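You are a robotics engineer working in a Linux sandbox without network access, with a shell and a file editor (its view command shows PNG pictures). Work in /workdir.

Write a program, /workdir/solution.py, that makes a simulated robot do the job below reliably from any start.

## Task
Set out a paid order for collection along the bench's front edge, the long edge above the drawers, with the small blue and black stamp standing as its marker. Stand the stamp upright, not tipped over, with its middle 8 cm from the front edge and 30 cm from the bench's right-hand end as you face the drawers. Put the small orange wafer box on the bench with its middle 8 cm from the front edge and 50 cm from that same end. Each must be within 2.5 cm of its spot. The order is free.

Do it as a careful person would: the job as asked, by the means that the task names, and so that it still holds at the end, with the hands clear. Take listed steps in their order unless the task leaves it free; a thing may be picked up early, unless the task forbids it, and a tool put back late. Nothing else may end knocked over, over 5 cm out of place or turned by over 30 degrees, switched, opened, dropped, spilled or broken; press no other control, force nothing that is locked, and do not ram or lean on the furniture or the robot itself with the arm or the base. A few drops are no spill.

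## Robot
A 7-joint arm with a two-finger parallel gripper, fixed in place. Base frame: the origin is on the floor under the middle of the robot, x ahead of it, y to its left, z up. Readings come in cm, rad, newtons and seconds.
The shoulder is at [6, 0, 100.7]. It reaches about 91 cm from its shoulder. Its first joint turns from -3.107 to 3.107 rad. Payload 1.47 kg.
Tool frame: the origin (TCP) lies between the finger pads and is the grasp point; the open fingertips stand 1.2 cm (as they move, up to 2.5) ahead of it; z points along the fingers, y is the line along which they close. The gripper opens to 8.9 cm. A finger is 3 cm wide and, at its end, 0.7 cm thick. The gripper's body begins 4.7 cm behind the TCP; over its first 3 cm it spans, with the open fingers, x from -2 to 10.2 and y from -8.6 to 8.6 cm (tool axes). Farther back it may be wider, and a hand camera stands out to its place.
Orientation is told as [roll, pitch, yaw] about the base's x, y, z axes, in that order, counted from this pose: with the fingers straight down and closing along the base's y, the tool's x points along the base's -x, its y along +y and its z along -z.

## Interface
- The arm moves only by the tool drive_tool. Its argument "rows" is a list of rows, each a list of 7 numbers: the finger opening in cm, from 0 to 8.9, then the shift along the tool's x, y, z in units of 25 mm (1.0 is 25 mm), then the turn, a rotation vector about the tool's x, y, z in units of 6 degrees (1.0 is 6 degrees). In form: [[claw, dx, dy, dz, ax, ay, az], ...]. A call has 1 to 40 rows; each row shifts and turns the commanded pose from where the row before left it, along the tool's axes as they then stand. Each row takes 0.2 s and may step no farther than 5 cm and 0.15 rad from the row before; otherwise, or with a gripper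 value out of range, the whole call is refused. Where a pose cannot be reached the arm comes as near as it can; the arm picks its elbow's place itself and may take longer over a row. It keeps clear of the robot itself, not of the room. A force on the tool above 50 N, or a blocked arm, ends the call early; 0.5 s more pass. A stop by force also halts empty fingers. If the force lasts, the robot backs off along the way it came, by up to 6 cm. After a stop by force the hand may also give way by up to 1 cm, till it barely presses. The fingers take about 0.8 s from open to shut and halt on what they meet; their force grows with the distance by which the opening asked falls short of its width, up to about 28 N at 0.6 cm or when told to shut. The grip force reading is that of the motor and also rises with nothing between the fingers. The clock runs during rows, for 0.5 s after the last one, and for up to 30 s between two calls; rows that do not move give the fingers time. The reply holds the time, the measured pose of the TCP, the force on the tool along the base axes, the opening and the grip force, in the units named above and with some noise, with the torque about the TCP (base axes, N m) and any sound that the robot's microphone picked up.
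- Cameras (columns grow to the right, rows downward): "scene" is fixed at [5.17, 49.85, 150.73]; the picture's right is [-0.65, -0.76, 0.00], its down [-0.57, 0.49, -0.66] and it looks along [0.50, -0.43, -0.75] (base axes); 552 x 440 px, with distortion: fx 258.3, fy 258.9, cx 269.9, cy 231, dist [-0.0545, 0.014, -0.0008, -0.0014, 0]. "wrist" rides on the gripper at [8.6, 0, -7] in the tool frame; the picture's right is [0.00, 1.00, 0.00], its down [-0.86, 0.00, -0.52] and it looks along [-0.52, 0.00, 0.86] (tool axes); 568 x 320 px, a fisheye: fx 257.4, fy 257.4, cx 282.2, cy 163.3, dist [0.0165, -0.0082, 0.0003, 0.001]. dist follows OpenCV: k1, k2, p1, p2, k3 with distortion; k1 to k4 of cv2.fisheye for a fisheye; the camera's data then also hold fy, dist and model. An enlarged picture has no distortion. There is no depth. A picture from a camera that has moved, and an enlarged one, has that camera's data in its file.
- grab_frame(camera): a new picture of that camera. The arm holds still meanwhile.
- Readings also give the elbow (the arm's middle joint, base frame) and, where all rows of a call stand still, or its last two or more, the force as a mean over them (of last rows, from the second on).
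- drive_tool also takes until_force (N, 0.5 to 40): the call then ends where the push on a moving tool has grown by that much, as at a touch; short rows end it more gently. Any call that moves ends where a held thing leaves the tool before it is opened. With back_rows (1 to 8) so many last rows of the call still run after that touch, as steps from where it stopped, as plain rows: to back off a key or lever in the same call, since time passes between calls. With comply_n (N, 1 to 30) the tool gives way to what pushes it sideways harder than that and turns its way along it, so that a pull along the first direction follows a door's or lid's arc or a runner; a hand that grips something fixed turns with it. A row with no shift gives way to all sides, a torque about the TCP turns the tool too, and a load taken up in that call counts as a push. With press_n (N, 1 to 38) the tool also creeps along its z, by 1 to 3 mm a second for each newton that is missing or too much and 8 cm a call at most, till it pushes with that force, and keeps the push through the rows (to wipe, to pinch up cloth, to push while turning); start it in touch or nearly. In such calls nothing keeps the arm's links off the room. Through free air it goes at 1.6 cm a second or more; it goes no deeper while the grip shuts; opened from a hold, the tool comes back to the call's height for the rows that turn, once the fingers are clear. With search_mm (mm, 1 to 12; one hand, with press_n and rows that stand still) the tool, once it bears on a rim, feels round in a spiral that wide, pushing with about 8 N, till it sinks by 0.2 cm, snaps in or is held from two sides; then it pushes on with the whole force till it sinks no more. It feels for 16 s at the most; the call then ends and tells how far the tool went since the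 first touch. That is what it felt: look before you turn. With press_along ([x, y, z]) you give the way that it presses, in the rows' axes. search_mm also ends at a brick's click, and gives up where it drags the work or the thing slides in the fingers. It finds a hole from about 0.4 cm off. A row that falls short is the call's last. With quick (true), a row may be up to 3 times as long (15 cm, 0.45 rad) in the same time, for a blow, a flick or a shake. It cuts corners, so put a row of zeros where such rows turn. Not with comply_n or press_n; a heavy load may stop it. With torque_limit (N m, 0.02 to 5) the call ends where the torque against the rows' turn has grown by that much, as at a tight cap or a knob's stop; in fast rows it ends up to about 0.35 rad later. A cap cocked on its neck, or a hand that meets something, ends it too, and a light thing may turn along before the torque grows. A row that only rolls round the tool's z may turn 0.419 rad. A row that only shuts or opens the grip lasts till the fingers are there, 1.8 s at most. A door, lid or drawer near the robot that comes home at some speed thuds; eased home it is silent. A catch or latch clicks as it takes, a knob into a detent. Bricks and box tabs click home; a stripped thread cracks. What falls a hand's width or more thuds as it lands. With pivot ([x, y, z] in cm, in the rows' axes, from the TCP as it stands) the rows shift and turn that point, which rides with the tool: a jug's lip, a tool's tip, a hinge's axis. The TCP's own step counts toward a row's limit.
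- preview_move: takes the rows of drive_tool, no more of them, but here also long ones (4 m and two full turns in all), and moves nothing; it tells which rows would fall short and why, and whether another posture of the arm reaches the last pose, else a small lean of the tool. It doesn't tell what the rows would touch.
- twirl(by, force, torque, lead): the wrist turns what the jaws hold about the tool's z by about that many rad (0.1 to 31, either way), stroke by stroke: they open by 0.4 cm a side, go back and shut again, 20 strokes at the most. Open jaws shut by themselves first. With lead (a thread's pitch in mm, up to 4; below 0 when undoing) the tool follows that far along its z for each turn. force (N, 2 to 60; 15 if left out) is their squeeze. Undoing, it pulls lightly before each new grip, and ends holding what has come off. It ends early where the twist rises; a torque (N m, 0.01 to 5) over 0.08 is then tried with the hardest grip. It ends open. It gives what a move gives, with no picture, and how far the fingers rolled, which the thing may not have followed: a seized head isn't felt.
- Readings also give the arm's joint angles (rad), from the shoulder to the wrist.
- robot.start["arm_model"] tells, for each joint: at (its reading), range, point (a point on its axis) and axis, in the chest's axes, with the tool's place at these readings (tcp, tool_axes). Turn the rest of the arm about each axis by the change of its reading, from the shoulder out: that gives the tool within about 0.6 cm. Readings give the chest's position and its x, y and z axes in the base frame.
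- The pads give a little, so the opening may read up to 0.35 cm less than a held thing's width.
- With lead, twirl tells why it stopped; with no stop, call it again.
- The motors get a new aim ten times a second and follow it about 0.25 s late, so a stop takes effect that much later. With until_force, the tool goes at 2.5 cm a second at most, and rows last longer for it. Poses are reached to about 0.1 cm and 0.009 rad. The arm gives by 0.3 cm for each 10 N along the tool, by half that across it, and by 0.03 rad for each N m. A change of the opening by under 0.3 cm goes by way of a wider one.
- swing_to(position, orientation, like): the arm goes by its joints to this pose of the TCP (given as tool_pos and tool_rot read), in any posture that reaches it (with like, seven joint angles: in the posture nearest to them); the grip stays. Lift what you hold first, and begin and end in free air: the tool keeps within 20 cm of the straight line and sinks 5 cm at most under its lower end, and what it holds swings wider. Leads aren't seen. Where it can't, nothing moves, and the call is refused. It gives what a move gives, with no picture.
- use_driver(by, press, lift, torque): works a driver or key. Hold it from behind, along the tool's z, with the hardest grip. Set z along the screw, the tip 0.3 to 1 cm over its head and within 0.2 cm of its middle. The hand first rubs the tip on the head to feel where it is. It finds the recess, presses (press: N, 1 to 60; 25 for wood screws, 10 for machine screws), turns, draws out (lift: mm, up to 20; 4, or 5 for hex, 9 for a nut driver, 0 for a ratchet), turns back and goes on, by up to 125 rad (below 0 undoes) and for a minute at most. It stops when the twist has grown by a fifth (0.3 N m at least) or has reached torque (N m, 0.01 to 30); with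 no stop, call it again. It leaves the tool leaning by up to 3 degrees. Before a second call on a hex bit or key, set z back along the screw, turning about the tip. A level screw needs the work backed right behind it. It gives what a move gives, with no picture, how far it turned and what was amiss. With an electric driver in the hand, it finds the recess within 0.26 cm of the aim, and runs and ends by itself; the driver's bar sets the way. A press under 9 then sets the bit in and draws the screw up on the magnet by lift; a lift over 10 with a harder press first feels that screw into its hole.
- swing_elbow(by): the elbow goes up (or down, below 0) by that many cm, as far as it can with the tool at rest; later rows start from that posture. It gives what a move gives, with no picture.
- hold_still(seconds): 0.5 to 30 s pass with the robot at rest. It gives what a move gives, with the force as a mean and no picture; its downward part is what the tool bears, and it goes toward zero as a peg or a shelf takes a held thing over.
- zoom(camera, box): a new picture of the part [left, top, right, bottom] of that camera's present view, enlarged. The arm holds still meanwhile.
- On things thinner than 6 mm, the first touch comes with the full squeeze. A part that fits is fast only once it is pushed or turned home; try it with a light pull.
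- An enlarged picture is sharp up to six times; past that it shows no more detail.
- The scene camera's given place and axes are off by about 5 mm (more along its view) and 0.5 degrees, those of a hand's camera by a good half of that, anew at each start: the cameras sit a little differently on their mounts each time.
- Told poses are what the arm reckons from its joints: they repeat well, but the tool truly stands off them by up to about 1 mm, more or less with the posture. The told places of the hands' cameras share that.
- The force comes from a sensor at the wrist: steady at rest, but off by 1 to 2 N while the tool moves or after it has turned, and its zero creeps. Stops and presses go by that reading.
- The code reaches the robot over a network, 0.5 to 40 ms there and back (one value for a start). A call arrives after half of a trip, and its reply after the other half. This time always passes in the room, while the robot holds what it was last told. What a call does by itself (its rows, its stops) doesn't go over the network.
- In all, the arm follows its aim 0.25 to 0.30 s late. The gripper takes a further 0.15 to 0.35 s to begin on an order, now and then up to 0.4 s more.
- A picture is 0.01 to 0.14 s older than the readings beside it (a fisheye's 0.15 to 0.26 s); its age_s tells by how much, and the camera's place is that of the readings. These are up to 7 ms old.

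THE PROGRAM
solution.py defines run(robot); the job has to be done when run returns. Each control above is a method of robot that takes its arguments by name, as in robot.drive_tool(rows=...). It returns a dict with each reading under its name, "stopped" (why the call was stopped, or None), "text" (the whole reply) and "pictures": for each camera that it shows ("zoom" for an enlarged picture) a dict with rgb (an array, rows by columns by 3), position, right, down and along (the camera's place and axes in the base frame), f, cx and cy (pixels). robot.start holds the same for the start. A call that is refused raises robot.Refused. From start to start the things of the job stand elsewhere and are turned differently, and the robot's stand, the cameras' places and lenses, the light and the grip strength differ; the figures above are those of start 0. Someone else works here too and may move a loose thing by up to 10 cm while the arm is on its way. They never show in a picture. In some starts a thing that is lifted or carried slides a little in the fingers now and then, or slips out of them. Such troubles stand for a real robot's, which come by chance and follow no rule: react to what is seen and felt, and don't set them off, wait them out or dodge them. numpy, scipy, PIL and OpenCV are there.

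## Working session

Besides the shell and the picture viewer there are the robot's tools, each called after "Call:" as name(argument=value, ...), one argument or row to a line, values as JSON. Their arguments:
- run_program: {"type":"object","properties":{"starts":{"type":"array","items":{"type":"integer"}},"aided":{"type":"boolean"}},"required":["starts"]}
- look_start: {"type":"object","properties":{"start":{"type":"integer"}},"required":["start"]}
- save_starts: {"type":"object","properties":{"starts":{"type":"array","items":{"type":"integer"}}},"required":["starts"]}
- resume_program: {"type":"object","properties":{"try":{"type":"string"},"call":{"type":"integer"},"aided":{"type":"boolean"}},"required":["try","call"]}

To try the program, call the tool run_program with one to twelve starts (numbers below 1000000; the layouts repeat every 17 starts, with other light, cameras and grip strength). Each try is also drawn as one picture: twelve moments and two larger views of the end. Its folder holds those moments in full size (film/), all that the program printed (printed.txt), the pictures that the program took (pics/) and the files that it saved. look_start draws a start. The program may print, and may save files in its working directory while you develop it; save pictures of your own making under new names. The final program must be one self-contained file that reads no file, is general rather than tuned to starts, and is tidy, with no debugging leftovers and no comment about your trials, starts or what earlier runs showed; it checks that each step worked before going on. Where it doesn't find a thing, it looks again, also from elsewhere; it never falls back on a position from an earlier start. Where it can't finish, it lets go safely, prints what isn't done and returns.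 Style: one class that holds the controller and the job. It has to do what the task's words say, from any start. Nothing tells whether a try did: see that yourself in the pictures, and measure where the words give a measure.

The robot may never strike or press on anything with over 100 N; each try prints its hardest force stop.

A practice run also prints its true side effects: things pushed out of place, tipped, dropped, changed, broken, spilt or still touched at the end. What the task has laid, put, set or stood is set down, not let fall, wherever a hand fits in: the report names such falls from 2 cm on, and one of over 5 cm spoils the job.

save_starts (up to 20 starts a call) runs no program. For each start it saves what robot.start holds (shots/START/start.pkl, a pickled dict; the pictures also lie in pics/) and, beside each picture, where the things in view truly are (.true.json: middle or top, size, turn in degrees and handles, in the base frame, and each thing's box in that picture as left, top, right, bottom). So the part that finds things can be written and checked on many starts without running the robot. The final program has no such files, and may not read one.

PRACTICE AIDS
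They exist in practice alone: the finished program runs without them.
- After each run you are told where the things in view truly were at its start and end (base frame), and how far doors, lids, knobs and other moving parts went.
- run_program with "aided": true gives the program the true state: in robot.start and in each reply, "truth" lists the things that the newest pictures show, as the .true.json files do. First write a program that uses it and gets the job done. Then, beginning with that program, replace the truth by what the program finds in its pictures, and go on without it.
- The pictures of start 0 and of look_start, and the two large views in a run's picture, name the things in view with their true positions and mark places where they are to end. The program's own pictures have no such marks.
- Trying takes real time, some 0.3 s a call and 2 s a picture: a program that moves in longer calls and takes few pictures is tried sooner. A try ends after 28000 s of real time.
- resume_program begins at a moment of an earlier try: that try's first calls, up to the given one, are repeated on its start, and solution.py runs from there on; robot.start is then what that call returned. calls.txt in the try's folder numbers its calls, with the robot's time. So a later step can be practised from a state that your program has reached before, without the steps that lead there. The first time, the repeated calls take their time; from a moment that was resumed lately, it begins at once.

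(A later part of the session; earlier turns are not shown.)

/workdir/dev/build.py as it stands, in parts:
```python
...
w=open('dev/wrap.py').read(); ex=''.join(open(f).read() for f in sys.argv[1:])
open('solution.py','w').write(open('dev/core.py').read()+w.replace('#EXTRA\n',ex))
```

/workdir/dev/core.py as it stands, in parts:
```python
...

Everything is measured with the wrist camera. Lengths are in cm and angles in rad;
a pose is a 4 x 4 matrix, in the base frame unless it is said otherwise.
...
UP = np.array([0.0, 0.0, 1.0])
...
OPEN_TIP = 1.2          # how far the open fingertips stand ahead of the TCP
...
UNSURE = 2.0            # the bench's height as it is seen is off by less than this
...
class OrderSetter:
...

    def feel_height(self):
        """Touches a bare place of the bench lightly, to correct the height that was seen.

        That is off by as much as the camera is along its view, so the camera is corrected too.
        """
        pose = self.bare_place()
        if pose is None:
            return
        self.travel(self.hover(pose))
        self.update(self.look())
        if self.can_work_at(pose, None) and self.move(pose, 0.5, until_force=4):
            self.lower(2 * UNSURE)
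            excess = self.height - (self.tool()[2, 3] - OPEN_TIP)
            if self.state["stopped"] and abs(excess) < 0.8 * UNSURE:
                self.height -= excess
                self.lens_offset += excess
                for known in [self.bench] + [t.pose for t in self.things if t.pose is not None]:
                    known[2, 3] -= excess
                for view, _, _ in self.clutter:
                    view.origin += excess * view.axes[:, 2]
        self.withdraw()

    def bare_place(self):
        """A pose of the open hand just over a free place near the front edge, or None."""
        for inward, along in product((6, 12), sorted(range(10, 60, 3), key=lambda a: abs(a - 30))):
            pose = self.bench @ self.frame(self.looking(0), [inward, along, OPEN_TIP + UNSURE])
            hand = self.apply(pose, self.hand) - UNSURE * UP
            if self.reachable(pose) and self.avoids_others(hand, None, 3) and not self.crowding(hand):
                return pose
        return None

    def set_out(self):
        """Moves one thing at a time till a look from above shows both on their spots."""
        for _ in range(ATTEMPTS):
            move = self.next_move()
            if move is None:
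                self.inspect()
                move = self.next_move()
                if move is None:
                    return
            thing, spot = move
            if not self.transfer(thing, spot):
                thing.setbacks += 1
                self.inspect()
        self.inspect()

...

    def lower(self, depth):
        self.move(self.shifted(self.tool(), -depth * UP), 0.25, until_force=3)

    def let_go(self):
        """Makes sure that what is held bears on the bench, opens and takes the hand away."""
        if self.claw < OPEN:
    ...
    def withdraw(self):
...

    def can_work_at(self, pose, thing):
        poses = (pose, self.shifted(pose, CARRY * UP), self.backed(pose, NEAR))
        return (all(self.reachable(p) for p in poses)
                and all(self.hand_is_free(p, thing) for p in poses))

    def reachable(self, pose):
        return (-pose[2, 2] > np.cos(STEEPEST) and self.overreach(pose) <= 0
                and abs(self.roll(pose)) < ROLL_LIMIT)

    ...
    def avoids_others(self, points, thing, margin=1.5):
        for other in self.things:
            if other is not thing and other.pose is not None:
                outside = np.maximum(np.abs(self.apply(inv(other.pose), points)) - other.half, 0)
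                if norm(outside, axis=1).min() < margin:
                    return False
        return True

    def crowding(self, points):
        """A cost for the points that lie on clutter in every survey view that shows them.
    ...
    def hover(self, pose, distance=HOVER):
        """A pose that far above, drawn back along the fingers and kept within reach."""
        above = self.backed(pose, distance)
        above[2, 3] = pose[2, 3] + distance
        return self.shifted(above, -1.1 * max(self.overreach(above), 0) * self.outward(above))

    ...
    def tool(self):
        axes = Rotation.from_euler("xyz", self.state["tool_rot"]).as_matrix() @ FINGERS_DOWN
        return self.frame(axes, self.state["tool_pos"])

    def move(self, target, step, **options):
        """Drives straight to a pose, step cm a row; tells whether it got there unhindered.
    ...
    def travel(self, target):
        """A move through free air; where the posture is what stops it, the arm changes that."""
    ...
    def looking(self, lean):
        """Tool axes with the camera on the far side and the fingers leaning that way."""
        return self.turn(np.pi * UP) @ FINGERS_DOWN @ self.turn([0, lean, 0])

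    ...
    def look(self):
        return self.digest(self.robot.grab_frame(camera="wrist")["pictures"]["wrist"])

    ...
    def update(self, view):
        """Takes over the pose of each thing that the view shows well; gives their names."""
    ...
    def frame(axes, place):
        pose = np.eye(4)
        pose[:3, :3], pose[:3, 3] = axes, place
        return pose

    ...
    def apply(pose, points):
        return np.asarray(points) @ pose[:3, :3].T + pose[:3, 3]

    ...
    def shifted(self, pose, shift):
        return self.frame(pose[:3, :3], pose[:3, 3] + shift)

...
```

```bash
cd /workdir && cat > /tmp/e.py <<'E'
import sys; sys.path.insert(0,'dev'); from ed import ed
s=open('dev/core.py').read()
a=s.index('    def feel_height(self):'); b=s.index('    def set_out(self):')
s=s[:a]+'''    def feel_height(self):
        """Touches a bare place of the bench lightly, to correct the height that was seen."""
        for _ in range(3):
            pose = self.bare_place()
            if pose is None:
                break
            self.travel(self.hover(pose))
            self.update(self.look())
            touched = (self.can_work_at(pose, None) and self.move(pose, 0.5, until_force=4)
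                       and self.lower(2 * UNSURE))
            excess = self.height - (self.tool()[2, 3] - OPEN_TIP)
            self.withdraw()
            if touched and abs(excess) < 0.8 * UNSURE:
                self.correct_height(excess)
                return
        print("The bench was not felt; going on by the height that was seen.")

    def correct_height(self, excess):
        """What is seen too high is so because the camera sits that far ahead of its told place."""
        self.height -= excess
        self.lens_offset += excess
        for pose in [self.bench] + [thing.pose for thing in self.things]:
            if pose is not None:
                pose[2, 3] -= excess
        for view, _, _ in self.clutter:
            view.origin += excess * view.axes[:, 2]

'''+s[b:]
open('dev/core.py','w').write(s)
ed(('''    def can_work_at(self, pose, thing):
''','''    def bare_place(self):
        """A pose of the open hand just over a free place near the front edge, or None."""
        for inward, along in product((6, 12), sorted(range(10, 60, 3), key=lambda a: abs(a - 30))):
            pose = self.bench @ self.frame(self.looking(0), [inward, along, OPEN_TIP])
            hand = self.apply(pose, self.hand)
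            free = self.avoids_others(hand, None, margin=3) and not self.crowding(hand)
            if free and self.reachable(pose):
                return self.shifted(pose, UNSURE * UP)
        return None

    def can_work_at(self, pose, thing):
'''),
('''    def lower(self, depth):
        self.move(self.shifted(self.tool(), -depth * UP), 0.25, until_force=3)
''','''    def lower(self, depth):
        """Goes down slowly, by that much at most; tells whether a touch ended it."""
        self.move(self.shifted(self.tool(), -depth * UP), 0.25, until_force=3)
        return bool(self.state["stopped"])
'''),
('Everything is measured with the wrist camera. Lengths','Everything is measured by the wrist camera and by touch. Lengths'))
E
python /tmp/e.py; awk 'length>100{print FILENAME": "FNR": "length}' dev/core.py; python -m pyflakes dev/core.py 2>&1 | head; python - <<'E'
import re
s=open('/workdir/dev/core.py').read()
for n in re.findall(r'def (\w+)',s)+re.findall(r'^([A-Z_]+) =',s,re.M):
    if len(re.findall(r'\b'+n+r'\b',s))<2: print('unused',n)
print(re.findall(r'.*(?:open\(|pickle|truth|start \d|trial).*',s))
E
cp dev/core.py solution.py; sed -n 1,60p solution.py
```

```text
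python3.13: No module named pyflakes
unused __init__
[]
"""Sets out the stamp and the wafer box on their spots along the bench's front edge.

Everything is measured by the wrist camera and by touch. Lengths are in cm and angles in rad;
a pose is a 4 x 4 matrix, in the base frame unless it is said otherwise.
"""
from itertools import product
from types import SimpleNamespace

import cv2
import numpy as np
from numpy.linalg import inv, norm
from scipy.optimize import least_squares
from scipy.spatial.transform import Rotation

UP = np.array([0.0, 0.0, 1.0])
FINGERS_DOWN = np.diag([-1.0, 1.0, -1.0])
CAMERA = np.array([8.6, 0.0, -7.0])     # roughly, in the tool frame

OPEN = 8.9              # widest opening of the fingers
OPEN_TIP = 1.2          # how far the open fingertips stand ahead of the TCP
FINGERTIP = 2.1         # the same in a wide grip
GRIP_DEPTH = 2.6        # the TCP goes no deeper than this under a thing's top
HOVER = 12.0            # distance from a grasp for the first close look
NEAR = 6.0              # distance from a grasp for the second close look
CARRY = 3.0             # a carried thing's clearance over the bench
TOUCHING = 0.8          # a thing seen lower than this may bear on the bench
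FLAT = 2.0              # flat clutter is lower than this
UNSURE = 2.0            # the bench's height as it is seen is off by less than this
STEEPEST = 1.0          # largest lean of the tool from the vertical
ROLL_LIMIT = 2.7        # usable part of the last joint's range
ON_SPOT = 1.3           # a thing farther than this from its spot is moved again
ALLOWED = 2.5           # what the task allows
CONTOUR_INSET = 1.2     # pixels by which a contour lies inside its patch
TRIM_INSET = 0.3        # the trim's colour ends this far inside the bench's edge
ATTEMPTS = 12

# Boxes (lowest corner, highest corner) around the open hand, in the tool frame.
HAND = (
    ((-1.5, 4.4, -4.7), (1.5, 5.6, OPEN_TIP)),
    ((-1.5, -5.6, -4.7), (1.5, -4.4, OPEN_TIP)),
    ((-2.0, -8.6, -7.7), (2.0, 8.6, -4.7)),
    ((6.0, -2.5, -10.0), (10.2, 2.5, -4.7)),
    ((-6.0, -5.0, -22.0), (5.0, 5.0, -8.0)),
)


class OrderSetter:
    """Finds the bench and the two things, moves them and checks the result."""

    def __init__(self, robot):
        self.robot = robot
        self.state = robot.start
        self.claw = OPEN
        self.height = None      # of the bench's top
        self.bench = None       # front right corner; x goes inward, y along the front edge
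        self.clutter = []       # survey views, each with its masks of the other things
        self.lens_offset = 0.0  # how far the camera sits ahead of its told place
        self.finger_masks = {}
        self.pixel_rays = None
        self.hand = np.vstack([self.box_points(low, high) for low, high in HAND])
```

Call:
run_program(
  starts=[204,205,206,207,208,209,210,211,212,213,214,215],
)

```text
start 204: the program ran to its end; ended at 90 s after 57 calls; force stops 0; side effects: none; picture: runs/013_start204/film.png
truly, at the start (base frame, cm): self-inking stamp middle [72.0, -1.2, 83.6], turned -90.0 degrees; bench corner top [64.0, 15.0, 80.0], turned -90.0 degrees; wafer box middle [68.9, 22.7, 81.5], turned -90.0 degrees
truly, at the end (base frame, cm): self-inking stamp middle [62.4, 8.8, 83.6], turned -91.0 degrees; bench corner top [64.0, 15.0, 80.0], turned -90.0 degrees; wafer box middle [62.3, 28.7, 81.5], turned -90.0 degrees; loose canister lid middle [85.3, 10.5, 80.6], turned -82.0 degrees; black strap middle [85.6, 23.6, 80.4], its own corners [[92.1, 23.8, 80.1], [90.9, 26.5, 80.1], [82.2, 27.4, 80.3], [85.0, 27.2, 80.5]], 90% lying open; small black cloth middle [88.3, 27.7, 80.2], its own corners [[84.5, 30.4, 80.1], [86.4, 23.9, 80.5], [92.2, 24.9, 80.3], [90.2, 31.6, 80.3]], 100% lying open; sponge middle [95.0, 18.6, 81.2]
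truly, parts that move: third tool cabinet drawer slides from 0 (shut) to 455 (open) mm: 0 at the start, 0 to 0 on the way, 0 at the end
The wafer box is set out, 0.6 cm from its spot.
The stamp is set out, 0.6 cm from its spot.

start 205: the program ran to its end; ended at 94 s after 61 calls; force stops 0; side effects: none; picture: runs/013_start205/film.png
truly, at the start (base frame, cm): self-inking stamp middle [78.9, -18.7, 83.6], turned -90.0 degrees; bench corner top [69.0, 10.0, 80.0], turned -90.0 degrees; wafer box middle [62.6, 14.0, 81.5], turned -90.0 degrees
truly, at the end (base frame, cm): self-inking stamp middle [67.1, 2.9, 83.6], turned -90.0 degrees; bench corner top [69.0, 10.0, 80.0], turned -90.0 degrees; wafer box middle [67.4, 23.5, 81.5], turned -90.0 degrees; loose canister lid middle [90.3, 5.5, 80.6], turned -82.0 degrees
truly, parts that move: second tool cabinet drawer slides from 0 (shut) to 455 (open) mm: 0 at the start, 0 to 0 on the way, 0 at the end
The wafer box is set out, 0.8 cm from its spot.
The stamp is set out, 0.4 cm from its spot.

start 206: the program ran to its end; ended at 94 s after 59 calls; force stops 0; side effects: none; picture: runs/013_start206/film.png
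truly, at the start (base frame, cm): self-inking stamp middle [68.2, -1.4, 83.6], turned -90.0 degrees; bench corner top [64.0, 20.0, 80.0], turned -90.0 degrees; wafer box middle [70.0, 23.2, 81.5], turned -90.0 degrees
truly, at the end (base frame, cm): self-inking stamp middle [62.1, 13.9, 83.6], turned -90.0 degrees; bench corner top [64.0, 20.0, 80.0], turned -90.0 degrees; wafer box middle [62.1, 33.8, 81.5], turned -90.0 degrees; loose canister lid middle [85.3, 15.5, 80.6], turned -82.0 degrees; black strap middle [85.6, 28.6, 80.4], its own corners [[92.1, 28.8, 80.1], [90.9, 31.5, 80.1], [82.2, 32.4, 80.3], [85.0, 32.2, 80.5]], 90% lying open; small black cloth middle [88.3, 32.7, 80.2], its own corners [[84.5, 35.4, 80.1], [86.4, 28.9, 80.5], [92.2, 29.9, 80.3], [90.2, 36.6, 80.3]], 100% lying open; sponge middle [95.0, 23.6, 81.2]
truly, parts that move: second tool cabinet drawer slides from 0 (shut) to 455 (open) mm: 0 at the start, 0 to 0 on the way, 0 at the end; third tool cabinet drawer slides from 0 (shut) to 455 (open) mm: 0 at the start, 0 to 0 on the way, 0 at the end
The wafer box is set out, 0.6 cm from its spot.
The stamp is set out, 0.8 cm from its spot.

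start 207: the program ran to its end; ended at 90 s after 57 calls; force stops 0; side effects: none; picture: runs/013_start207/film.png
truly, at the start (base frame, cm): self-inking stamp middle [78.2, 8.5, 83.6], turned -90.0 degrees; bench corner top [69.0, 20.0, 80.0], turned -90.0 degrees; wafer box middle [73.1, 24.5, 81.5], turned -90.0 degrees
truly, at the end (base frame, cm): self-inking stamp middle [67.1, 13.1, 83.6], turned -90.0 degrees; bench corner top [69.0, 20.0, 80.0], turned -90.0 degrees; wafer box middle [67.0, 33.3, 81.5], turned -91.0 degrees; loose canister lid middle [90.3, 15.5, 80.6], turned -82.0 degrees; black strap middle [90.6, 28.6, 80.4], its own corners [[97.1, 28.8, 80.1], [95.9, 31.5, 80.1], [87.2, 32.4, 80.3], [90.0, 32.2, 80.5]], 90% lying open; small black cloth middle [93.3, 32.7, 80.2], its own corners [[89.5, 35.4, 80.1], [91.4, 28.9, 80.5], [97.2, 29.9, 80.3], [95.2, 36.6, 80.3]], 100% lying open; sponge middle [100.0, 23.6, 81.2]
truly, parts that move: top tool cabinet drawer slides from 0 (shut) to 455 (open) mm: 0 at the start, 0 to 0 on the way, 0 at the end; second tool cabinet drawer slides from 0 (shut) to 455 (open) mm: 0 at the start, 0 to 0 on the way, 0 at the end
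The wafer box is set out, 0.2 cm from its spot.
The stamp is set out, 0.1 cm from its spot.

start 208: the program ran to its end; ended at 98 s after 64 calls; force stops 0; side effects: none; picture: runs/013_start208/film.png
truly, at the start (base frame, cm): self-inking stamp middle [70.0, -9.7, 83.6], turned -90.0 degrees; bench corner top [64.0, 20.0, 80.0], turned -90.0 degrees; wafer box middle [56.5, 29.0, 81.5], turned -90.0 degrees
truly, at the end (base frame, cm): self-inking stamp middle [61.6, 12.8, 83.6], turned -90.0 degrees; bench corner top [64.0, 20.0, 80.0], turned -90.0 degrees; wafer box middle [61.8, 32.8, 81.5], turned -90.0 degrees; loose canister lid middle [85.3, 15.5, 80.6], turned -82.0 degrees; black strap middle [85.6, 28.6, 80.4], its own corners [[92.1, 28.8, 80.1], [90.9, 31.5, 80.1], [82.2, 32.4, 80.3], [85.0, 32.2, 80.5]], 90% lying open; small black cloth middle [88.3, 32.7, 80.2], its own corners [[84.5, 35.4, 80.1], [86.4, 28.9, 80.5], [92.2, 29.9, 80.3], [90.2, 36.6, 80.3]], 100% lying open; sponge middle [95.0, 23.6, 81.2]
truly, parts that move: top tool cabinet drawer slides from 0 (shut) to 455 (open) mm: 0 at the start, 0 to 0 on the way, 0 at the end; second tool cabinet drawer slides from 0 (shut) to 455 (open) mm: 0 at the start, 0 to 0 on the way, 0 at the end
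The wafer box was not where the hand aimed; aiming again.
The wafer box is set out, 0.2 cm from its spot.
The stamp is set out, 0.2 cm from its spot.

start 209: the program ran to its end; ended at 89 s after 59 calls; force stops 0; side effects: none; picture: runs/013_start209/film.png
truly, at the start (base frame, cm): self-inking stamp middle [71.5, -10.5, 83.6], turned -90.0 degrees; bench corner top [64.0, 10.0, 80.0], turned -90.0 degrees; wafer box middle [69.8, 25.9, 81.5], turned -90.0 degrees
truly, at the end (base frame, cm): self-inking stamp middle [61.9, 3.3, 83.6], turned -90.0 degrees; bench corner top [64.0, 10.0, 80.0], turned -90.0 degrees; wafer box middle [62.1, 23.1, 81.5], turned -91.0 degrees; loose canister lid middle [85.3, 5.5, 80.6], turned -82.0 degrees; black strap middle [85.6, 18.6, 80.4], its own corners [[92.1, 18.8, 80.1], [90.9, 21.5, 80.1], [82.2, 22.4, 80.3], [85.0, 22.2, 80.5]], 90% lying open; small black cloth middle [88.3, 22.7, 80.2], its own corners [[84.5, 25.4, 80.1], [86.4, 18.9, 80.5], [92.2, 19.9, 80.3], [90.2, 26.6, 80.3]], 100% lying open; sponge middle [95.0, 13.6, 81.2]
truly, parts that move: second tool cabinet drawer slides from 0 (shut) to 455 (open) mm: 0 at the start, 0 to 0 on the way, 0 at the end
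The wafer box is set out, 0.1 cm from its spot.
The stamp is set out, 0.2 cm from its spot.

start 210: the program ran to its end; ended at 87 s after 57 calls; force stops 0; side effects: none; picture: runs/013_start210/film.png
truly, at the start (base frame, cm): self-inking stamp middle [71.0, 0.8, 83.6], turned -90.0 degrees; bench corner top [64.0, 10.0, 80.0], turned -90.0 degrees; wafer box middle [71.0, 20.1, 81.5], turned -90.0 degrees; bucket lid middle [77.2, 52.8, 98.1], turned -90.0 degrees
truly, at the end (base frame, cm): self-inking stamp middle [61.7, 3.0, 83.6], turned -90.0 degrees; bench corner top [64.0, 10.0, 80.0], turned -90.0 degrees; wafer box middle [61.7, 22.7, 81.5], turned -90.0 degrees; loose canister lid middle [85.3, 5.5, 80.6], turned -82.0 degrees; black strap middle [85.6, 18.6, 80.4], its own corners [[92.1, 18.8, 80.1], [90.9, 21.5, 80.1], [82.2, 22.4, 80.3], [85.0, 22.2, 80.5]], 90% lying open; small black cloth middle [88.3, 22.7, 80.2], its own corners [[84.5, 25.4, 80.1], [86.4, 18.9, 80.5], [92.2, 19.9, 80.3], [90.2, 26.6, 80.3]], 100% lying open; sponge middle [95.0, 13.6, 81.2]
truly, parts that move: top tool cabinet drawer slides from 0 (shut) to 455 (open) mm: 0 at the start, 0 to 0 on the way, 0 at the end; second tool cabinet drawer slides from 0 (shut) to 455 (open) mm: 0 at the start, 0 to 0 on the way, 0 at the end; third tool cabinet drawer slides from 0 (shut) to 455 (open) mm: 0 at the start, 0 to 0 on the way, 0 at the end
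The wafer box is set out, 0.4 cm from its spot.
The stamp is set out, 0.3 cm from its spot.

start 211: the program ran to its end; ended at 95 s after 61 calls; force stops 0; side effects: none; picture: runs/013_start211/film.png
truly, at the start (base frame, cm): self-inking stamp middle [76.1, -19.8, 83.6], turned -90.0 degrees; bench corner top [69.0, 10.0, 80.0], turned -90.0 degrees; wafer box middle [62.1, 14.5, 81.5], turned -90.0 degrees
truly, at the end (base frame, cm): self-inking stamp middle [66.7, 2.8, 83.6], turned -90.0 degrees; bench corner top [69.0, 10.0, 80.0], turned -90.0 degrees; wafer box middle [66.6, 23.3, 81.5], turned -90.0 degrees; loose canister lid middle [90.3, 5.5, 80.6], turned -82.0 degrees
truly, parts that move: second tool cabinet drawer slides from 0 (shut) to 455 (open) mm: 0 at the start, 0 to 0 on the way, 0 at the end
The wafer box is set out, 0.8 cm from its spot.
The stamp is set out, 0.1 cm from its spot.

start 212: the program ran to its end; ended at 93 s after 59 calls; force stops 0; side effects: none; picture: runs/013_start212/film.png
truly, at the start (base frame, cm): self-inking stamp middle [66.3, -10.0, 83.6], turned -90.0 degrees; bench corner top [59.0, 10.0, 80.0], turned -90.0 degrees; wafer box middle [62.7, 15.5, 81.5], turned -90.0 degrees; bucket lid middle [72.2, 52.8, 98.1], turned -90.0 degrees; round flowered jar middle [71.9, 53.2, 88.6], turned 110.0 degrees
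truly, at the end (base frame, cm): self-inking stamp middle [57.2, 2.9, 83.6], turned -89.0 degrees; bench corner top [59.0, 10.0, 80.0], turned -90.0 degrees; wafer box middle [57.2, 22.9, 81.5], turned -90.0 degrees; loose canister lid middle [80.3, 5.5, 80.6], turned -82.0 degrees; black strap middle [80.6, 18.6, 80.4], its own corners [[87.1, 18.8, 80.1], [85.9, 21.5, 80.1], [77.2, 22.4, 80.3], [80.0, 22.2, 80.5]], 90% lying open; small black cloth middle [83.3, 22.7, 80.2], its own corners [[79.5, 25.4, 80.1], [81.4, 18.9, 80.5], [87.2, 19.9, 80.3], [85.2, 26.6, 80.3]], 100% lying open; sponge middle [90.0, 13.6, 81.2]
truly, parts that move: second tool cabinet drawer slides from 0 (shut) to 455 (open) mm: 0 at the start, 0 to 0 on the way, 0 at the end
The wafer box is set out, 0.2 cm from its spot.
The stamp is set out, 0.2 cm from its spot.

start 213: the program ran to its end; ended at 97 s after 64 calls; force stops 0; side effects: none; picture: runs/013_start213/film.png
truly, at the start (base frame, cm): self-inking stamp middle [68.6, 4.7, 83.6], turned -90.0 degrees; bench corner top [64.0, 20.0, 80.0], turned -90.0 degrees; wafer box middle [56.6, 23.8, 81.5], turned -90.0 degrees
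truly, at the end (base frame, cm): self-inking stamp middle [62.9, 13.3, 83.6], turned -90.0 degrees; bench corner top [64.0, 20.0, 80.0], turned -90.0 degrees; wafer box middle [62.9, 33.2, 81.5], turned -90.0 degrees; loose canister lid middle [85.3, 15.5, 80.6], turned -82.0 degrees; black strap middle [85.6, 28.6, 80.4], its own corners [[92.1, 28.8, 80.1], [90.9, 31.5, 80.1], [82.2, 32.4, 80.3], [85.0, 32.2, 80.5]], 90% lying open; small black cloth middle [88.3, 32.7, 80.2], its own corners [[84.5, 35.4, 80.1], [86.4, 28.9, 80.5], [92.2, 29.9, 80.3], [90.2, 36.6, 80.3]], 100% lying open; sponge middle [95.0, 23.6, 81.2]
truly, parts that move: second tool cabinet drawer slides from 0 (shut) to 455 (open) mm: 0 at the start, 0 to 0 on the way, 0 at the end
The wafer box was not where the hand aimed; aiming again.
The wafer box is set out, 0.9 cm from its spot.
The stamp is set out, 0.9 cm from its spot.

start 214: the program ran to its end; ended at 97 s after 64 calls; force stops 0; side effects: none; picture: runs/013_start214/film.png
truly, at the start (base frame, cm): self-inking stamp middle [72.7, -0.4, 83.6], turned -90.0 degrees; bench corner top [64.0, 15.0, 80.0], turned -90.0 degrees; wafer box middle [57.1, 19.2, 81.5], turned -90.0 degrees
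truly, at the end (base frame, cm): self-inking stamp middle [62.0, 8.1, 83.6], turned -90.0 degrees; bench corner top [64.0, 15.0, 80.0], turned -90.0 degrees; wafer box middle [62.0, 28.0, 81.5], turned -90.0 degrees; loose canister lid middle [85.3, 10.5, 80.6], turned -82.0 degrees; black strap middle [85.6, 23.6, 80.4], its own corners [[92.1, 23.8, 80.1], [90.9, 26.5, 80.1], [82.2, 27.4, 80.3], [85.0, 27.2, 80.5]], 90% lying open; small black cloth middle [88.3, 27.7, 80.2], its own corners [[84.5, 30.4, 80.1], [86.4, 23.9, 80.5], [92.2, 24.9, 80.3], [90.2, 31.6, 80.3]], 100% lying open; sponge middle [95.0, 18.6, 81.2]
truly, parts that move: second tool cabinet drawer slides from 0 (shut) to 455 (open) mm: 0 at the start, 0 to 0 on the way, 0 at the end
The wafer box was not where the hand aimed; aiming again.
The wafer box is set out, 0.2 cm from its spot.
The stamp is set out, 0.3 cm from its spot.

start 215: the program ran to its end; ended at 90 s after 59 calls; force stops 0; side effects: none; picture: runs/013_start215/film.png
truly, at the start (base frame, cm): self-inking stamp middle [69.0, -7.2, 83.6], turned -90.0 degrees; bench corner top [64.0, 15.0, 80.0], turned -90.0 degrees; wafer box middle [70.6, 26.1, 81.5], turned -90.0 degrees
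truly, at the end (base frame, cm): self-inking stamp middle [61.0, 7.4, 83.6], turned -90.0 degrees; bench corner top [64.0, 15.0, 80.0], turned -90.0 degrees; wafer box middle [61.3, 27.7, 81.5], turned -90.0 degrees; loose canister lid middle [85.3, 10.5, 80.6], turned -82.0 degrees; black strap middle [85.6, 23.6, 80.4], its own corners [[92.1, 23.8, 80.1], [90.9, 26.5, 80.1], [82.2, 27.4, 80.3], [85.0, 27.2, 80.5]], 90% lying open; small black cloth middle [88.3, 27.7, 80.2], its own corners [[84.5, 30.4, 80.1], [86.4, 23.9, 80.5], [92.2, 24.9, 80.3], [90.2, 31.6, 80.3]], 100% lying open; sponge middle [95.0, 18.6, 81.2]
truly, parts that move: second tool cabinet drawer slides from 0 (shut) to 455 (open) mm: 0 at the start, 0 to 0 on the way, 0 at the end; third tool cabinet drawer slides from 0 (shut) to 455 (open) mm: 0 at the start, 0 to 0 on the way, 0 at the end
The wafer box is set out, 0.6 cm from its spot.
The stamp is set out, 0.9 cm from its spot.
```

Call:
run_program(
  starts=[216,217,218,219,220,48213,173905,391127,505050,622841,777001,934566],
)

```text
start 216: the program ran to its end; ended at 113 s after 71 calls; force stops 0; side effects: none; picture: runs/014_start216/film.png
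truly, at the start (base frame, cm): self-inking stamp middle [70.3, -7.4, 83.6], turned -90.0 degrees; bench corner top [64.0, 10.0, 80.0], turned -90.0 degrees; wafer box middle [65.6, 9.0, 81.5], turned -90.0 degrees
truly, at the end (base frame, cm): self-inking stamp middle [61.8, 3.2, 83.6], turned -90.0 degrees; bench corner top [64.0, 10.0, 80.0], turned -90.0 degrees; wafer box middle [61.9, 23.2, 81.5], turned -90.0 degrees; loose canister lid middle [85.3, 5.5, 80.6], turned -82.0 degrees
truly, parts that move: top tool cabinet drawer slides from 0 (shut) to 455 (open) mm: 0 at the start, 0 to 0 on the way, 0 at the end; second tool cabinet drawer slides from 0 (shut) to 455 (open) mm: 0 at the start, 0 to 0 on the way, 0 at the end
The wafer box was not where the hand aimed; aiming again.
The wafer box is set out, 0.1 cm from its spot.
The stamp is set out, 0.3 cm from its spot.

start 217: the program ran to its end; ended at 161 s after 104 calls; force stops 0; side effects: none; picture: runs/014_start217/film.png
truly, at the start (base frame, cm): self-inking stamp middle [73.4, -1.8, 83.6], turned -90.0 degrees; bench corner top [64.0, 20.0, 80.0], turned -90.0 degrees; wafer box middle [56.3, 36.5, 81.5], turned -90.0 degrees
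truly, at the end (base frame, cm): self-inking stamp middle [62.3, 13.1, 83.6], turned -90.0 degrees; bench corner top [64.0, 20.0, 80.0], turned -90.0 degrees; wafer box middle [62.4, 33.2, 81.5], turned -90.0 degrees; loose canister lid middle [85.3, 15.5, 80.6], turned -82.0 degrees; black strap middle [85.6, 28.6, 80.4], its own corners [[92.1, 28.8, 80.1], [90.9, 31.5, 80.1], [82.2, 32.4, 80.3], [85.0, 32.2, 80.5]], 90% lying open; small black cloth middle [88.3, 32.7, 80.2], its own corners [[84.5, 35.4, 80.1], [86.4, 28.9, 80.5], [92.2, 29.9, 80.3], [90.2, 36.6, 80.3]], 100% lying open; sponge middle [95.0, 23.6, 81.2]
truly, parts that move: top tool cabinet drawer slides from 0 (shut) to 455 (open) mm: 0 at the start, 0 to 0 on the way, 0 at the end; second tool cabinet drawer slides from 0 (shut) to 455 (open) mm: 0 at the start, 0 to 0 on the way, 0 at the end
The stamp slipped or was stopped on the way; setting it down.
The stamp slipped or was stopped on the way; setting it down.
The stamp slipped or was stopped on the way; setting it down.
The stamp slipped or was stopped on the way; setting it down.
The wafer box is set out, 0.3 cm from its spot.
The stamp is set out, 0.4 cm from its spot.

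start 218: the program ran to its end; ended at 88 s after 57 calls; force stops 0; side effects: none; picture: runs/014_start218/film.png
truly, at the start (base frame, cm): self-inking stamp middle [68.0, -5.1, 83.6], turned -90.0 degrees; bench corner top [64.0, 10.0, 80.0], turned -90.0 degrees; wafer box middle [65.9, 16.3, 81.5], turned -90.0 degrees
truly, at the end (base frame, cm): self-inking stamp middle [62.0, 3.5, 83.6], turned -90.0 degrees; bench corner top [64.0, 10.0, 80.0], turned -90.0 degrees; wafer box middle [62.1, 23.5, 81.5], turned -91.0 degrees; loose canister lid middle [85.3, 5.5, 80.6], turned -82.0 degrees; black strap middle [85.6, 18.6, 80.4], its own corners [[92.1, 18.8, 80.1], [90.9, 21.5, 80.1], [82.2, 22.4, 80.3], [85.0, 22.2, 80.5]], 90% lying open; small black cloth middle [88.3, 22.7, 80.2], its own corners [[84.5, 25.4, 80.1], [86.4, 18.9, 80.5], [92.2, 19.9, 80.3], [90.2, 26.6, 80.3]], 100% lying open; sponge middle [95.0, 13.6, 81.2]
truly, parts that move: second tool cabinet drawer slides from 0 (shut) to 455 (open) mm: 0 at the start, 0 to 0 on the way, 0 at the end
The wafer box is set out, 0.3 cm from its spot.
The stamp is set out, 0.3 cm from its spot.

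start 219: the program ran to its end; ended at 100 s after 66 calls; force stops 0; side effects: none; picture: runs/014_start219/film.png
truly, at the start (base frame, cm): self-inking stamp middle [70.7, -9.7, 83.6], turned -90.0 degrees; bench corner top [64.0, 20.0, 80.0], turned -90.0 degrees; wafer box middle [56.3, 21.1, 81.5], turned -90.0 degrees
truly, at the end (base frame, cm): self-inking stamp middle [61.9, 13.3, 83.6], turned -90.0 degrees; bench corner top [64.0, 20.0, 80.0], turned -90.0 degrees; wafer box middle [61.9, 33.3, 81.5], turned -90.0 degrees; loose canister lid middle [85.3, 15.5, 80.6], turned -82.0 degrees
truly, parts that move: second tool cabinet drawer slides from 0 (shut) to 455 (open) mm: 0 at the start, 0 to 0 on the way, 0 at the end
The wafer box was not where the hand aimed; aiming again.
The wafer box is set out, 0.4 cm from its spot.
The stamp is set out, 0.2 cm from its spot.

start 220: the program ran to its end; ended at 91 s after 57 calls; force stops 0; side effects: none; picture: runs/014_start220/film.png
truly, at the start (base frame, cm): self-inking stamp middle [72.3, -1.4, 83.6], turned -90.0 degrees; bench corner top [64.0, 10.0, 80.0], turned -90.0 degrees; wafer box middle [71.2, 31.9, 81.5], turned -90.0 degrees
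truly, at the end (base frame, cm): self-inking stamp middle [61.7, 3.0, 83.6], turned -89.0 degrees; bench corner top [64.0, 10.0, 80.0], turned -90.0 degrees; wafer box middle [61.7, 22.8, 81.5], turned -91.0 degrees; loose canister lid middle [85.3, 5.5, 80.6], turned -82.0 degrees; black strap middle [85.6, 18.6, 80.4], its own corners [[92.1, 18.8, 80.1], [90.9, 21.5, 80.1], [82.2, 22.4, 80.3], [85.0, 22.2, 80.5]], 90% lying open; small black cloth middle [88.3, 22.7, 80.2], its own corners [[84.5, 25.4, 80.1], [86.4, 18.9, 80.5], [92.2, 19.9, 80.3], [90.2, 26.6, 80.3]], 100% lying open; sponge middle [95.0, 13.6, 81.2]
truly, parts that move: second tool cabinet drawer slides from 0 (shut) to 455 (open) mm: 0 at the start, 0 to 0 on the way, 0 at the end
The wafer box is set out, 0.6 cm from its spot.
The stamp is set out, 0.3 cm from its spot.

start 48213: the program ran to its end; ended at 105 s after 68 calls; force stops 0; side effects: none; picture: runs/014_start48213/film.png
truly, at the start (base frame, cm): self-inking stamp middle [78.9, -18.7, 83.6], turned -90.0 degrees; bench corner top [69.0, 10.0, 80.0], turned -90.0 degrees; wafer box middle [62.6, 14.0, 81.5], turned -90.0 degrees
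truly, at the end (base frame, cm): self-inking stamp middle [66.9, 2.7, 83.6], turned -91.0 degrees; bench corner top [69.0, 10.0, 80.0], turned -90.0 degrees; wafer box middle [66.6, 22.8, 81.5], turned -91.0 degrees; loose canister lid middle [90.3, 5.5, 80.6], turned -82.0 degrees; black strap middle [90.6, 18.6, 80.4], its own corners [[97.1, 18.8, 80.1], [95.9, 21.5, 80.1], [87.2, 22.4, 80.3], [90.0, 22.2, 80.5]], 90% lying open; small black cloth middle [93.3, 22.7, 80.2], its own corners [[89.5, 25.4, 80.1], [91.4, 18.9, 80.5], [97.2, 19.9, 80.3], [95.2, 26.6, 80.3]], 100% lying open; sponge middle [100.0, 13.6, 81.2]
truly, parts that move: second tool cabinet drawer slides from 0 (shut) to 455 (open) mm: 0 at the start, 0 to 0 on the way, 0 at the end
The wafer box was not where the hand aimed; aiming again.
The wafer box is set out, 0.2 cm from its spot.
The stamp is set out, 0.2 cm from its spot.

start 173905: the program ran to its end; ended at 91 s after 59 calls; force stops 0; side effects: none; picture: runs/014_start173905/film.png
truly, at the start (base frame, cm): self-inking stamp middle [70.3, -7.4, 83.6], turned -90.0 degrees; bench corner top [64.0, 10.0, 80.0], turned -90.0 degrees; wafer box middle [65.6, 9.0, 81.5], turned -90.0 degrees; bucket lid middle [77.2, 52.8, 98.1], turned -90.0 degrees; round flowered jar middle [76.9, 53.2, 88.6], turned 110.0 degrees
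truly, at the end (base frame, cm): self-inking stamp middle [62.0, 3.0, 83.6], turned -90.0 degrees; bench corner top [64.0, 10.0, 80.0], turned -90.0 degrees; wafer box middle [62.0, 23.0, 81.5], turned -90.0 degrees; loose canister lid middle [85.3, 5.5, 80.6], turned -82.0 degrees; black strap middle [85.6, 18.6, 80.4], its own corners [[92.1, 18.8, 80.1], [90.9, 21.5, 80.1], [82.2, 22.4, 80.3], [85.0, 22.2, 80.5]], 90% lying open; small black cloth middle [88.3, 22.7, 80.2], its own corners [[84.5, 25.4, 80.1], [86.4, 18.9, 80.5], [92.2, 19.9, 80.3], [90.2, 26.6, 80.3]], 100% lying open; sponge middle [95.0, 13.6, 81.2]
truly, parts that move: second tool cabinet drawer slides from 0 (shut) to 455 (open) mm: 0 at the start, 0 to 0 on the way, 0 at the end
The wafer box is set out, 0.0 cm from its spot.
The stamp is set out, 0.2 cm from its spot.

start 391127: the program ran to its end; ended at 101 s after 60 calls; force stops 0; side effects: none; picture: runs/014_start391127/film.png
truly, at the start (base frame, cm): self-inking stamp middle [66.3, -10.0, 83.6], turned -90.0 degrees; bench corner top [59.0, 10.0, 80.0], turned -90.0 degrees; wafer box middle [62.7, 15.5, 81.5], turned -90.0 degrees
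truly, at the end (base frame, cm): self-inking stamp middle [57.5, 3.3, 83.6], turned -90.0 degrees; bench corner top [59.0, 10.0, 80.0], turned -90.0 degrees; wafer box middle [57.6, 23.2, 81.5], turned -90.0 degrees; loose canister lid middle [80.3, 5.5, 80.6], turned -82.0 degrees; black strap middle [80.6, 18.6, 80.4], its own corners [[87.1, 18.8, 80.1], [85.9, 21.5, 80.1], [77.2, 22.4, 80.3], [80.0, 22.2, 80.5]], 90% lying open; small black cloth middle [83.3, 22.7, 80.2], its own corners [[79.5, 25.4, 80.1], [81.4, 18.9, 80.5], [87.2, 19.9, 80.3], [85.2, 26.6, 80.3]], 100% lying open; sponge middle [90.0, 13.6, 81.2]
truly, parts that move: second tool cabinet drawer slides from 0 (shut) to 455 (open) mm: 0 at the start, 0 to 0 on the way, 0 at the end
The wafer box is set out, 0.6 cm from its spot.
The stamp is set out, 0.4 cm from its spot.

start 505050: the program ran to its end; ended at 129 s after 88 calls; force stops 0; side effects: none; picture: runs/014_start505050/film.png
truly, at the start (base frame, cm): self-inking stamp middle [68.0, -5.1, 83.6], turned -90.0 degrees; bench corner top [64.0, 10.0, 80.0], turned -90.0 degrees; wafer box middle [65.9, 16.3, 81.5], turned -90.0 degrees
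truly, at the end (base frame, cm): self-inking stamp middle [61.8, 3.1, 83.6], turned -90.0 degrees; bench corner top [64.0, 10.0, 80.0], turned -90.0 degrees; wafer box middle [62.0, 23.5, 81.5], turned -90.0 degrees; loose canister lid middle [85.3, 5.5, 80.6], turned -82.0 degrees
truly, parts that move: top tool cabinet drawer slides from 0 (shut) to 455 (open) mm: 0 at the start, 0 to 0 on the way, 0 at the end; second tool cabinet drawer slides from 0 (shut) to 455 (open) mm: 0 at the start, 0 to 0 on the way, 0 at the end; third tool cabinet drawer slides from 0 (shut) to 455 (open) mm: 0 at the start, 0 to 0 on the way, 0 at the end
The wafer box was not where the hand aimed; aiming again.
The stamp slipped or was stopped on the way; setting it down.
The wafer box is set out, 0.7 cm from its spot.
The stamp is set out, 0.2 cm from its spot.

start 622841: the program ran to its end; ended at 102 s after 64 calls; force stops 0; side effects: none; picture: runs/014_start622841/film.png
truly, at the start (base frame, cm): self-inking stamp middle [70.3, -7.4, 83.6], turned -90.0 degrees; bench corner top [64.0, 10.0, 80.0], turned -90.0 degrees; wafer box middle [65.6, 9.0, 81.5], turned -90.0 degrees
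truly, at the end (base frame, cm): self-inking stamp middle [62.3, 3.3, 83.6], turned -89.0 degrees; bench corner top [64.0, 10.0, 80.0], turned -90.0 degrees; wafer box middle [62.3, 23.2, 81.5], turned -90.0 degrees; loose canister lid middle [85.3, 5.5, 80.6], turned -82.0 degrees; black strap middle [85.6, 18.6, 80.4], its own corners [[92.1, 18.8, 80.1], [90.9, 21.5, 80.1], [82.2, 22.4, 80.3], [85.0, 22.2, 80.5]], 90% lying open; small black cloth middle [88.3, 22.7, 80.2], its own corners [[84.5, 25.4, 80.1], [86.4, 18.9, 80.5], [92.2, 19.9, 80.3], [90.2, 26.6, 80.3]], 100% lying open; sponge middle [95.0, 13.6, 81.2]
truly, parts that move: second tool cabinet drawer slides from 0 (shut) to 455 (open) mm: 0 at the start, 0 to 0 on the way, 0 at the end
The wafer box was not where the hand aimed; aiming again.
The wafer box is set out, 0.3 cm from its spot.
The stamp is set out, 0.3 cm from its spot.

start 777001: the program ran to its end; ended at 84 s after 54 calls; force stops 0; side effects: none; picture: runs/014_start777001/film.png
truly, at the start (base frame, cm): self-inking stamp middle [72.3, -1.4, 83.6], turned -90.0 degrees; bench corner top [64.0, 10.0, 80.0], turned -90.0 degrees; wafer box middle [71.2, 31.9, 81.5], turned -90.0 degrees
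truly, at the end (base frame, cm): self-inking stamp middle [61.9, 2.0, 83.6], turned -90.0 degrees; bench corner top [64.0, 10.0, 80.0], turned -90.0 degrees; wafer box middle [61.9, 22.4, 81.5], turned -90.0 degrees; loose canister lid middle [85.3, 5.5, 80.6], turned -82.0 degrees; black strap middle [85.6, 18.6, 80.4], its own corners [[92.1, 18.8, 80.1], [90.9, 21.5, 80.1], [82.2, 22.4, 80.3], [85.0, 22.2, 80.5]], 90% lying open; small black cloth middle [88.3, 22.7, 80.2], its own corners [[84.5, 25.4, 80.1], [86.4, 18.9, 80.5], [92.2, 19.9, 80.3], [90.2, 26.6, 80.3]], 100% lying open; sponge middle [95.0, 13.6, 81.2]
truly, parts that move: top tool cabinet drawer slides from 0 (shut) to 455 (open) mm: 0 at the start, 0 to 0 on the way, 0 at the end; second tool cabinet drawer slides from 0 (shut) to 455 (open) mm: 0 at the start, 0 to 0 on the way, 0 at the end
The stamp slipped or was stopped on the way; setting it down.
The wafer box is set out, 0.4 cm from its spot.
The stamp is set out, 1.0 cm from its spot.

start 934566: the program ran to its end; ended at 91 s after 59 calls; force stops 0; side effects: none; picture: runs/014_start934566/film.png
truly, at the start (base frame, cm): self-inking stamp middle [66.3, -10.0, 83.6], turned -90.0 degrees; bench corner top [59.0, 10.0, 80.0], turned -90.0 degrees; wafer box middle [62.7, 15.5, 81.5], turned -90.0 degrees
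truly, at the end (base frame, cm): self-inking stamp middle [56.7, 3.3, 83.6], turned -90.0 degrees; bench corner top [59.0, 10.0, 80.0], turned -90.0 degrees; wafer box middle [56.9, 23.2, 81.5], turned -90.0 degrees; loose canister lid middle [80.3, 5.5, 80.6], turned -82.0 degrees; black strap middle [80.6, 18.6, 80.4], its own corners [[87.1, 18.8, 80.1], [85.9, 21.5, 80.1], [77.2, 22.4, 80.3], [80.0, 22.2, 80.5]], 90% lying open; small black cloth middle [83.3, 22.7, 80.2], its own corners [[79.5, 25.4, 80.1], [81.4, 18.9, 80.5], [87.2, 19.9, 80.3], [85.2, 26.6, 80.3]], 100% lying open; sponge middle [90.0, 13.6, 81.2]
truly, parts that move: second tool cabinet drawer slides from 0 (shut) to 455 (open) mm: 0 at the start, 0 to 0 on the way, 0 at the end
The wafer box is set out, 0.3 cm from its spot.
The stamp is set out, 0.4 cm from its spot.
```

```bash
cd /workdir && cmp dev/core.py solution.py && echo same && wc solution.py && ls runs | tail -30 && cat runs/014_start217/printed.txt && cat runs/014_start217/calls.txt | cut -c1-220
```

```text
same
  998  5543 48770 solution.py
012_start116
012_start117
012_start118
012_start122
012_start124
012_start135
013_start204
013_start205
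013_start206
013_start207
013_start208
013_start209
013_start210
013_start211
013_start212
013_start213
013_start214
013_start215
014_start173905
014_start216
014_start217
014_start218
014_start219
014_start220
014_start391127
014_start48213
014_start505050
014_start622841
014_start777001
014_start934566
The stamp slipped or was stopped on the way; setting it down.
The stamp slipped or was stopped on the way; setting it down.
The stamp slipped or was stopped on the way; setting it down.
The stamp slipped or was stopped on the way; setting it down.
The wafer box is set out, 0.3 cm from its spot.
The stamp is set out, 0.4 cm from its spot.
1 1.4 s drive_tool
2 6.3 s swing_to
3 6.3 s grab_frame
4 8.8 s drive_tool
5 8.8 s grab_frame
6 11.2 s drive_tool
7 11.2 s grab_frame
8 14.1 s drive_tool
9 14.1 s grab_frame
10 16.7 s drive_tool
11 16.7 s grab_frame
12 20.5 s drive_tool
13 20.5 s grab_frame
14 26.2 s drive_tool
15 28.9 s drive_tool
16 30.5 s drive_tool
17 32.0 s drive_tool
18 35.6 s drive_tool
19 35.6 s grab_frame
20 39.2 s drive_tool
21 39.2 s grab_frame
22 42.8 s drive_tool
23 42.8 s grab_frame
24 45.3 s drive_tool
25 46.5 s drive_tool
26 46.5 s grab_frame
27 48.6 s drive_tool
28 48.6 s grab_frame
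29 50.3 s drive_tool
30 52.7 s drive_tool
31 52.7 s grab_frame
32 54.0 s drive_tool
33 55.5 s drive_tool
34 57.3 s drive_tool
35 58.7 s drive_tool
36 58.7 s grab_frame
37 61.7 s drive_tool
38 61.7 s grab_frame
39 65.2 s drive_tool
40 65.2 s grab_frame
41 68.8 s drive_tool
42 68.8 s grab_frame
43 70.8 s drive_tool
44 72.0 s drive_tool
45 72.0 s grab_frame
46 74.6 s drive_tool
47 74.6 s grab_frame
48 76.2 s drive_tool
49 77.9 s drive_tool
50 79.7 s drive_tool
51 80.6 s drive_tool
52 80.6 s grab_frame
53 84.4 s drive_tool
54 84.4 s grab_frame
55 88.4 s drive_tool
56 88.4 s grab_frame
57 92.3 s drive_tool
58 92.3 s grab_frame
59 96.1 s drive_tool
60 96.1 s grab_frame
61 98.7 s drive_tool
62 100.0 s drive_tool
63 100.0 s grab_frame
64 101.4 s drive_tool
65 103.3 s drive_tool
66 105.1 s drive_tool
67 106.1 s drive_tool
68 106.1 s grab_frame
69 109.7 s drive_tool
70 109.7 s grab_frame
71 113.6 s drive_tool
72 113.7 s grab_frame
73 117.2 s drive_tool
74 117.2 s grab_frame
75 120.9 s drive_tool
76 120.9 s grab_frame
77 123.5 s drive_tool
78 124.7 s drive_tool
79 124.7 s grab_frame
80 126.0 s drive_tool
81 128.2 s drive_tool
82 129.8 s drive_tool
83 130.7 s drive_tool
84 130.7 s grab_frame
85 134.4 s drive_tool
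86 134.4 s grab_frame
87 138.2 s drive_tool
88 138.2 s grab_frame
89 141.8 s drive_tool
90 141.8 s grab_frame
91 145.2 s drive_tool
92 145.2 s grab_frame
93 147.1 s drive_tool
94 148.2 s drive_tool
95 148.2 s grab_frame
96 150.9 s drive_tool
97 150.9 s grab_frame
98 152.4 s drive_tool
99 154.2 s drive_tool
100 156.0 s drive_tool
101 156.9 s drive_tool
102 156.9 s grab_frame
103 160.7 s drive_tool
104 160.7 s grab_frame
```

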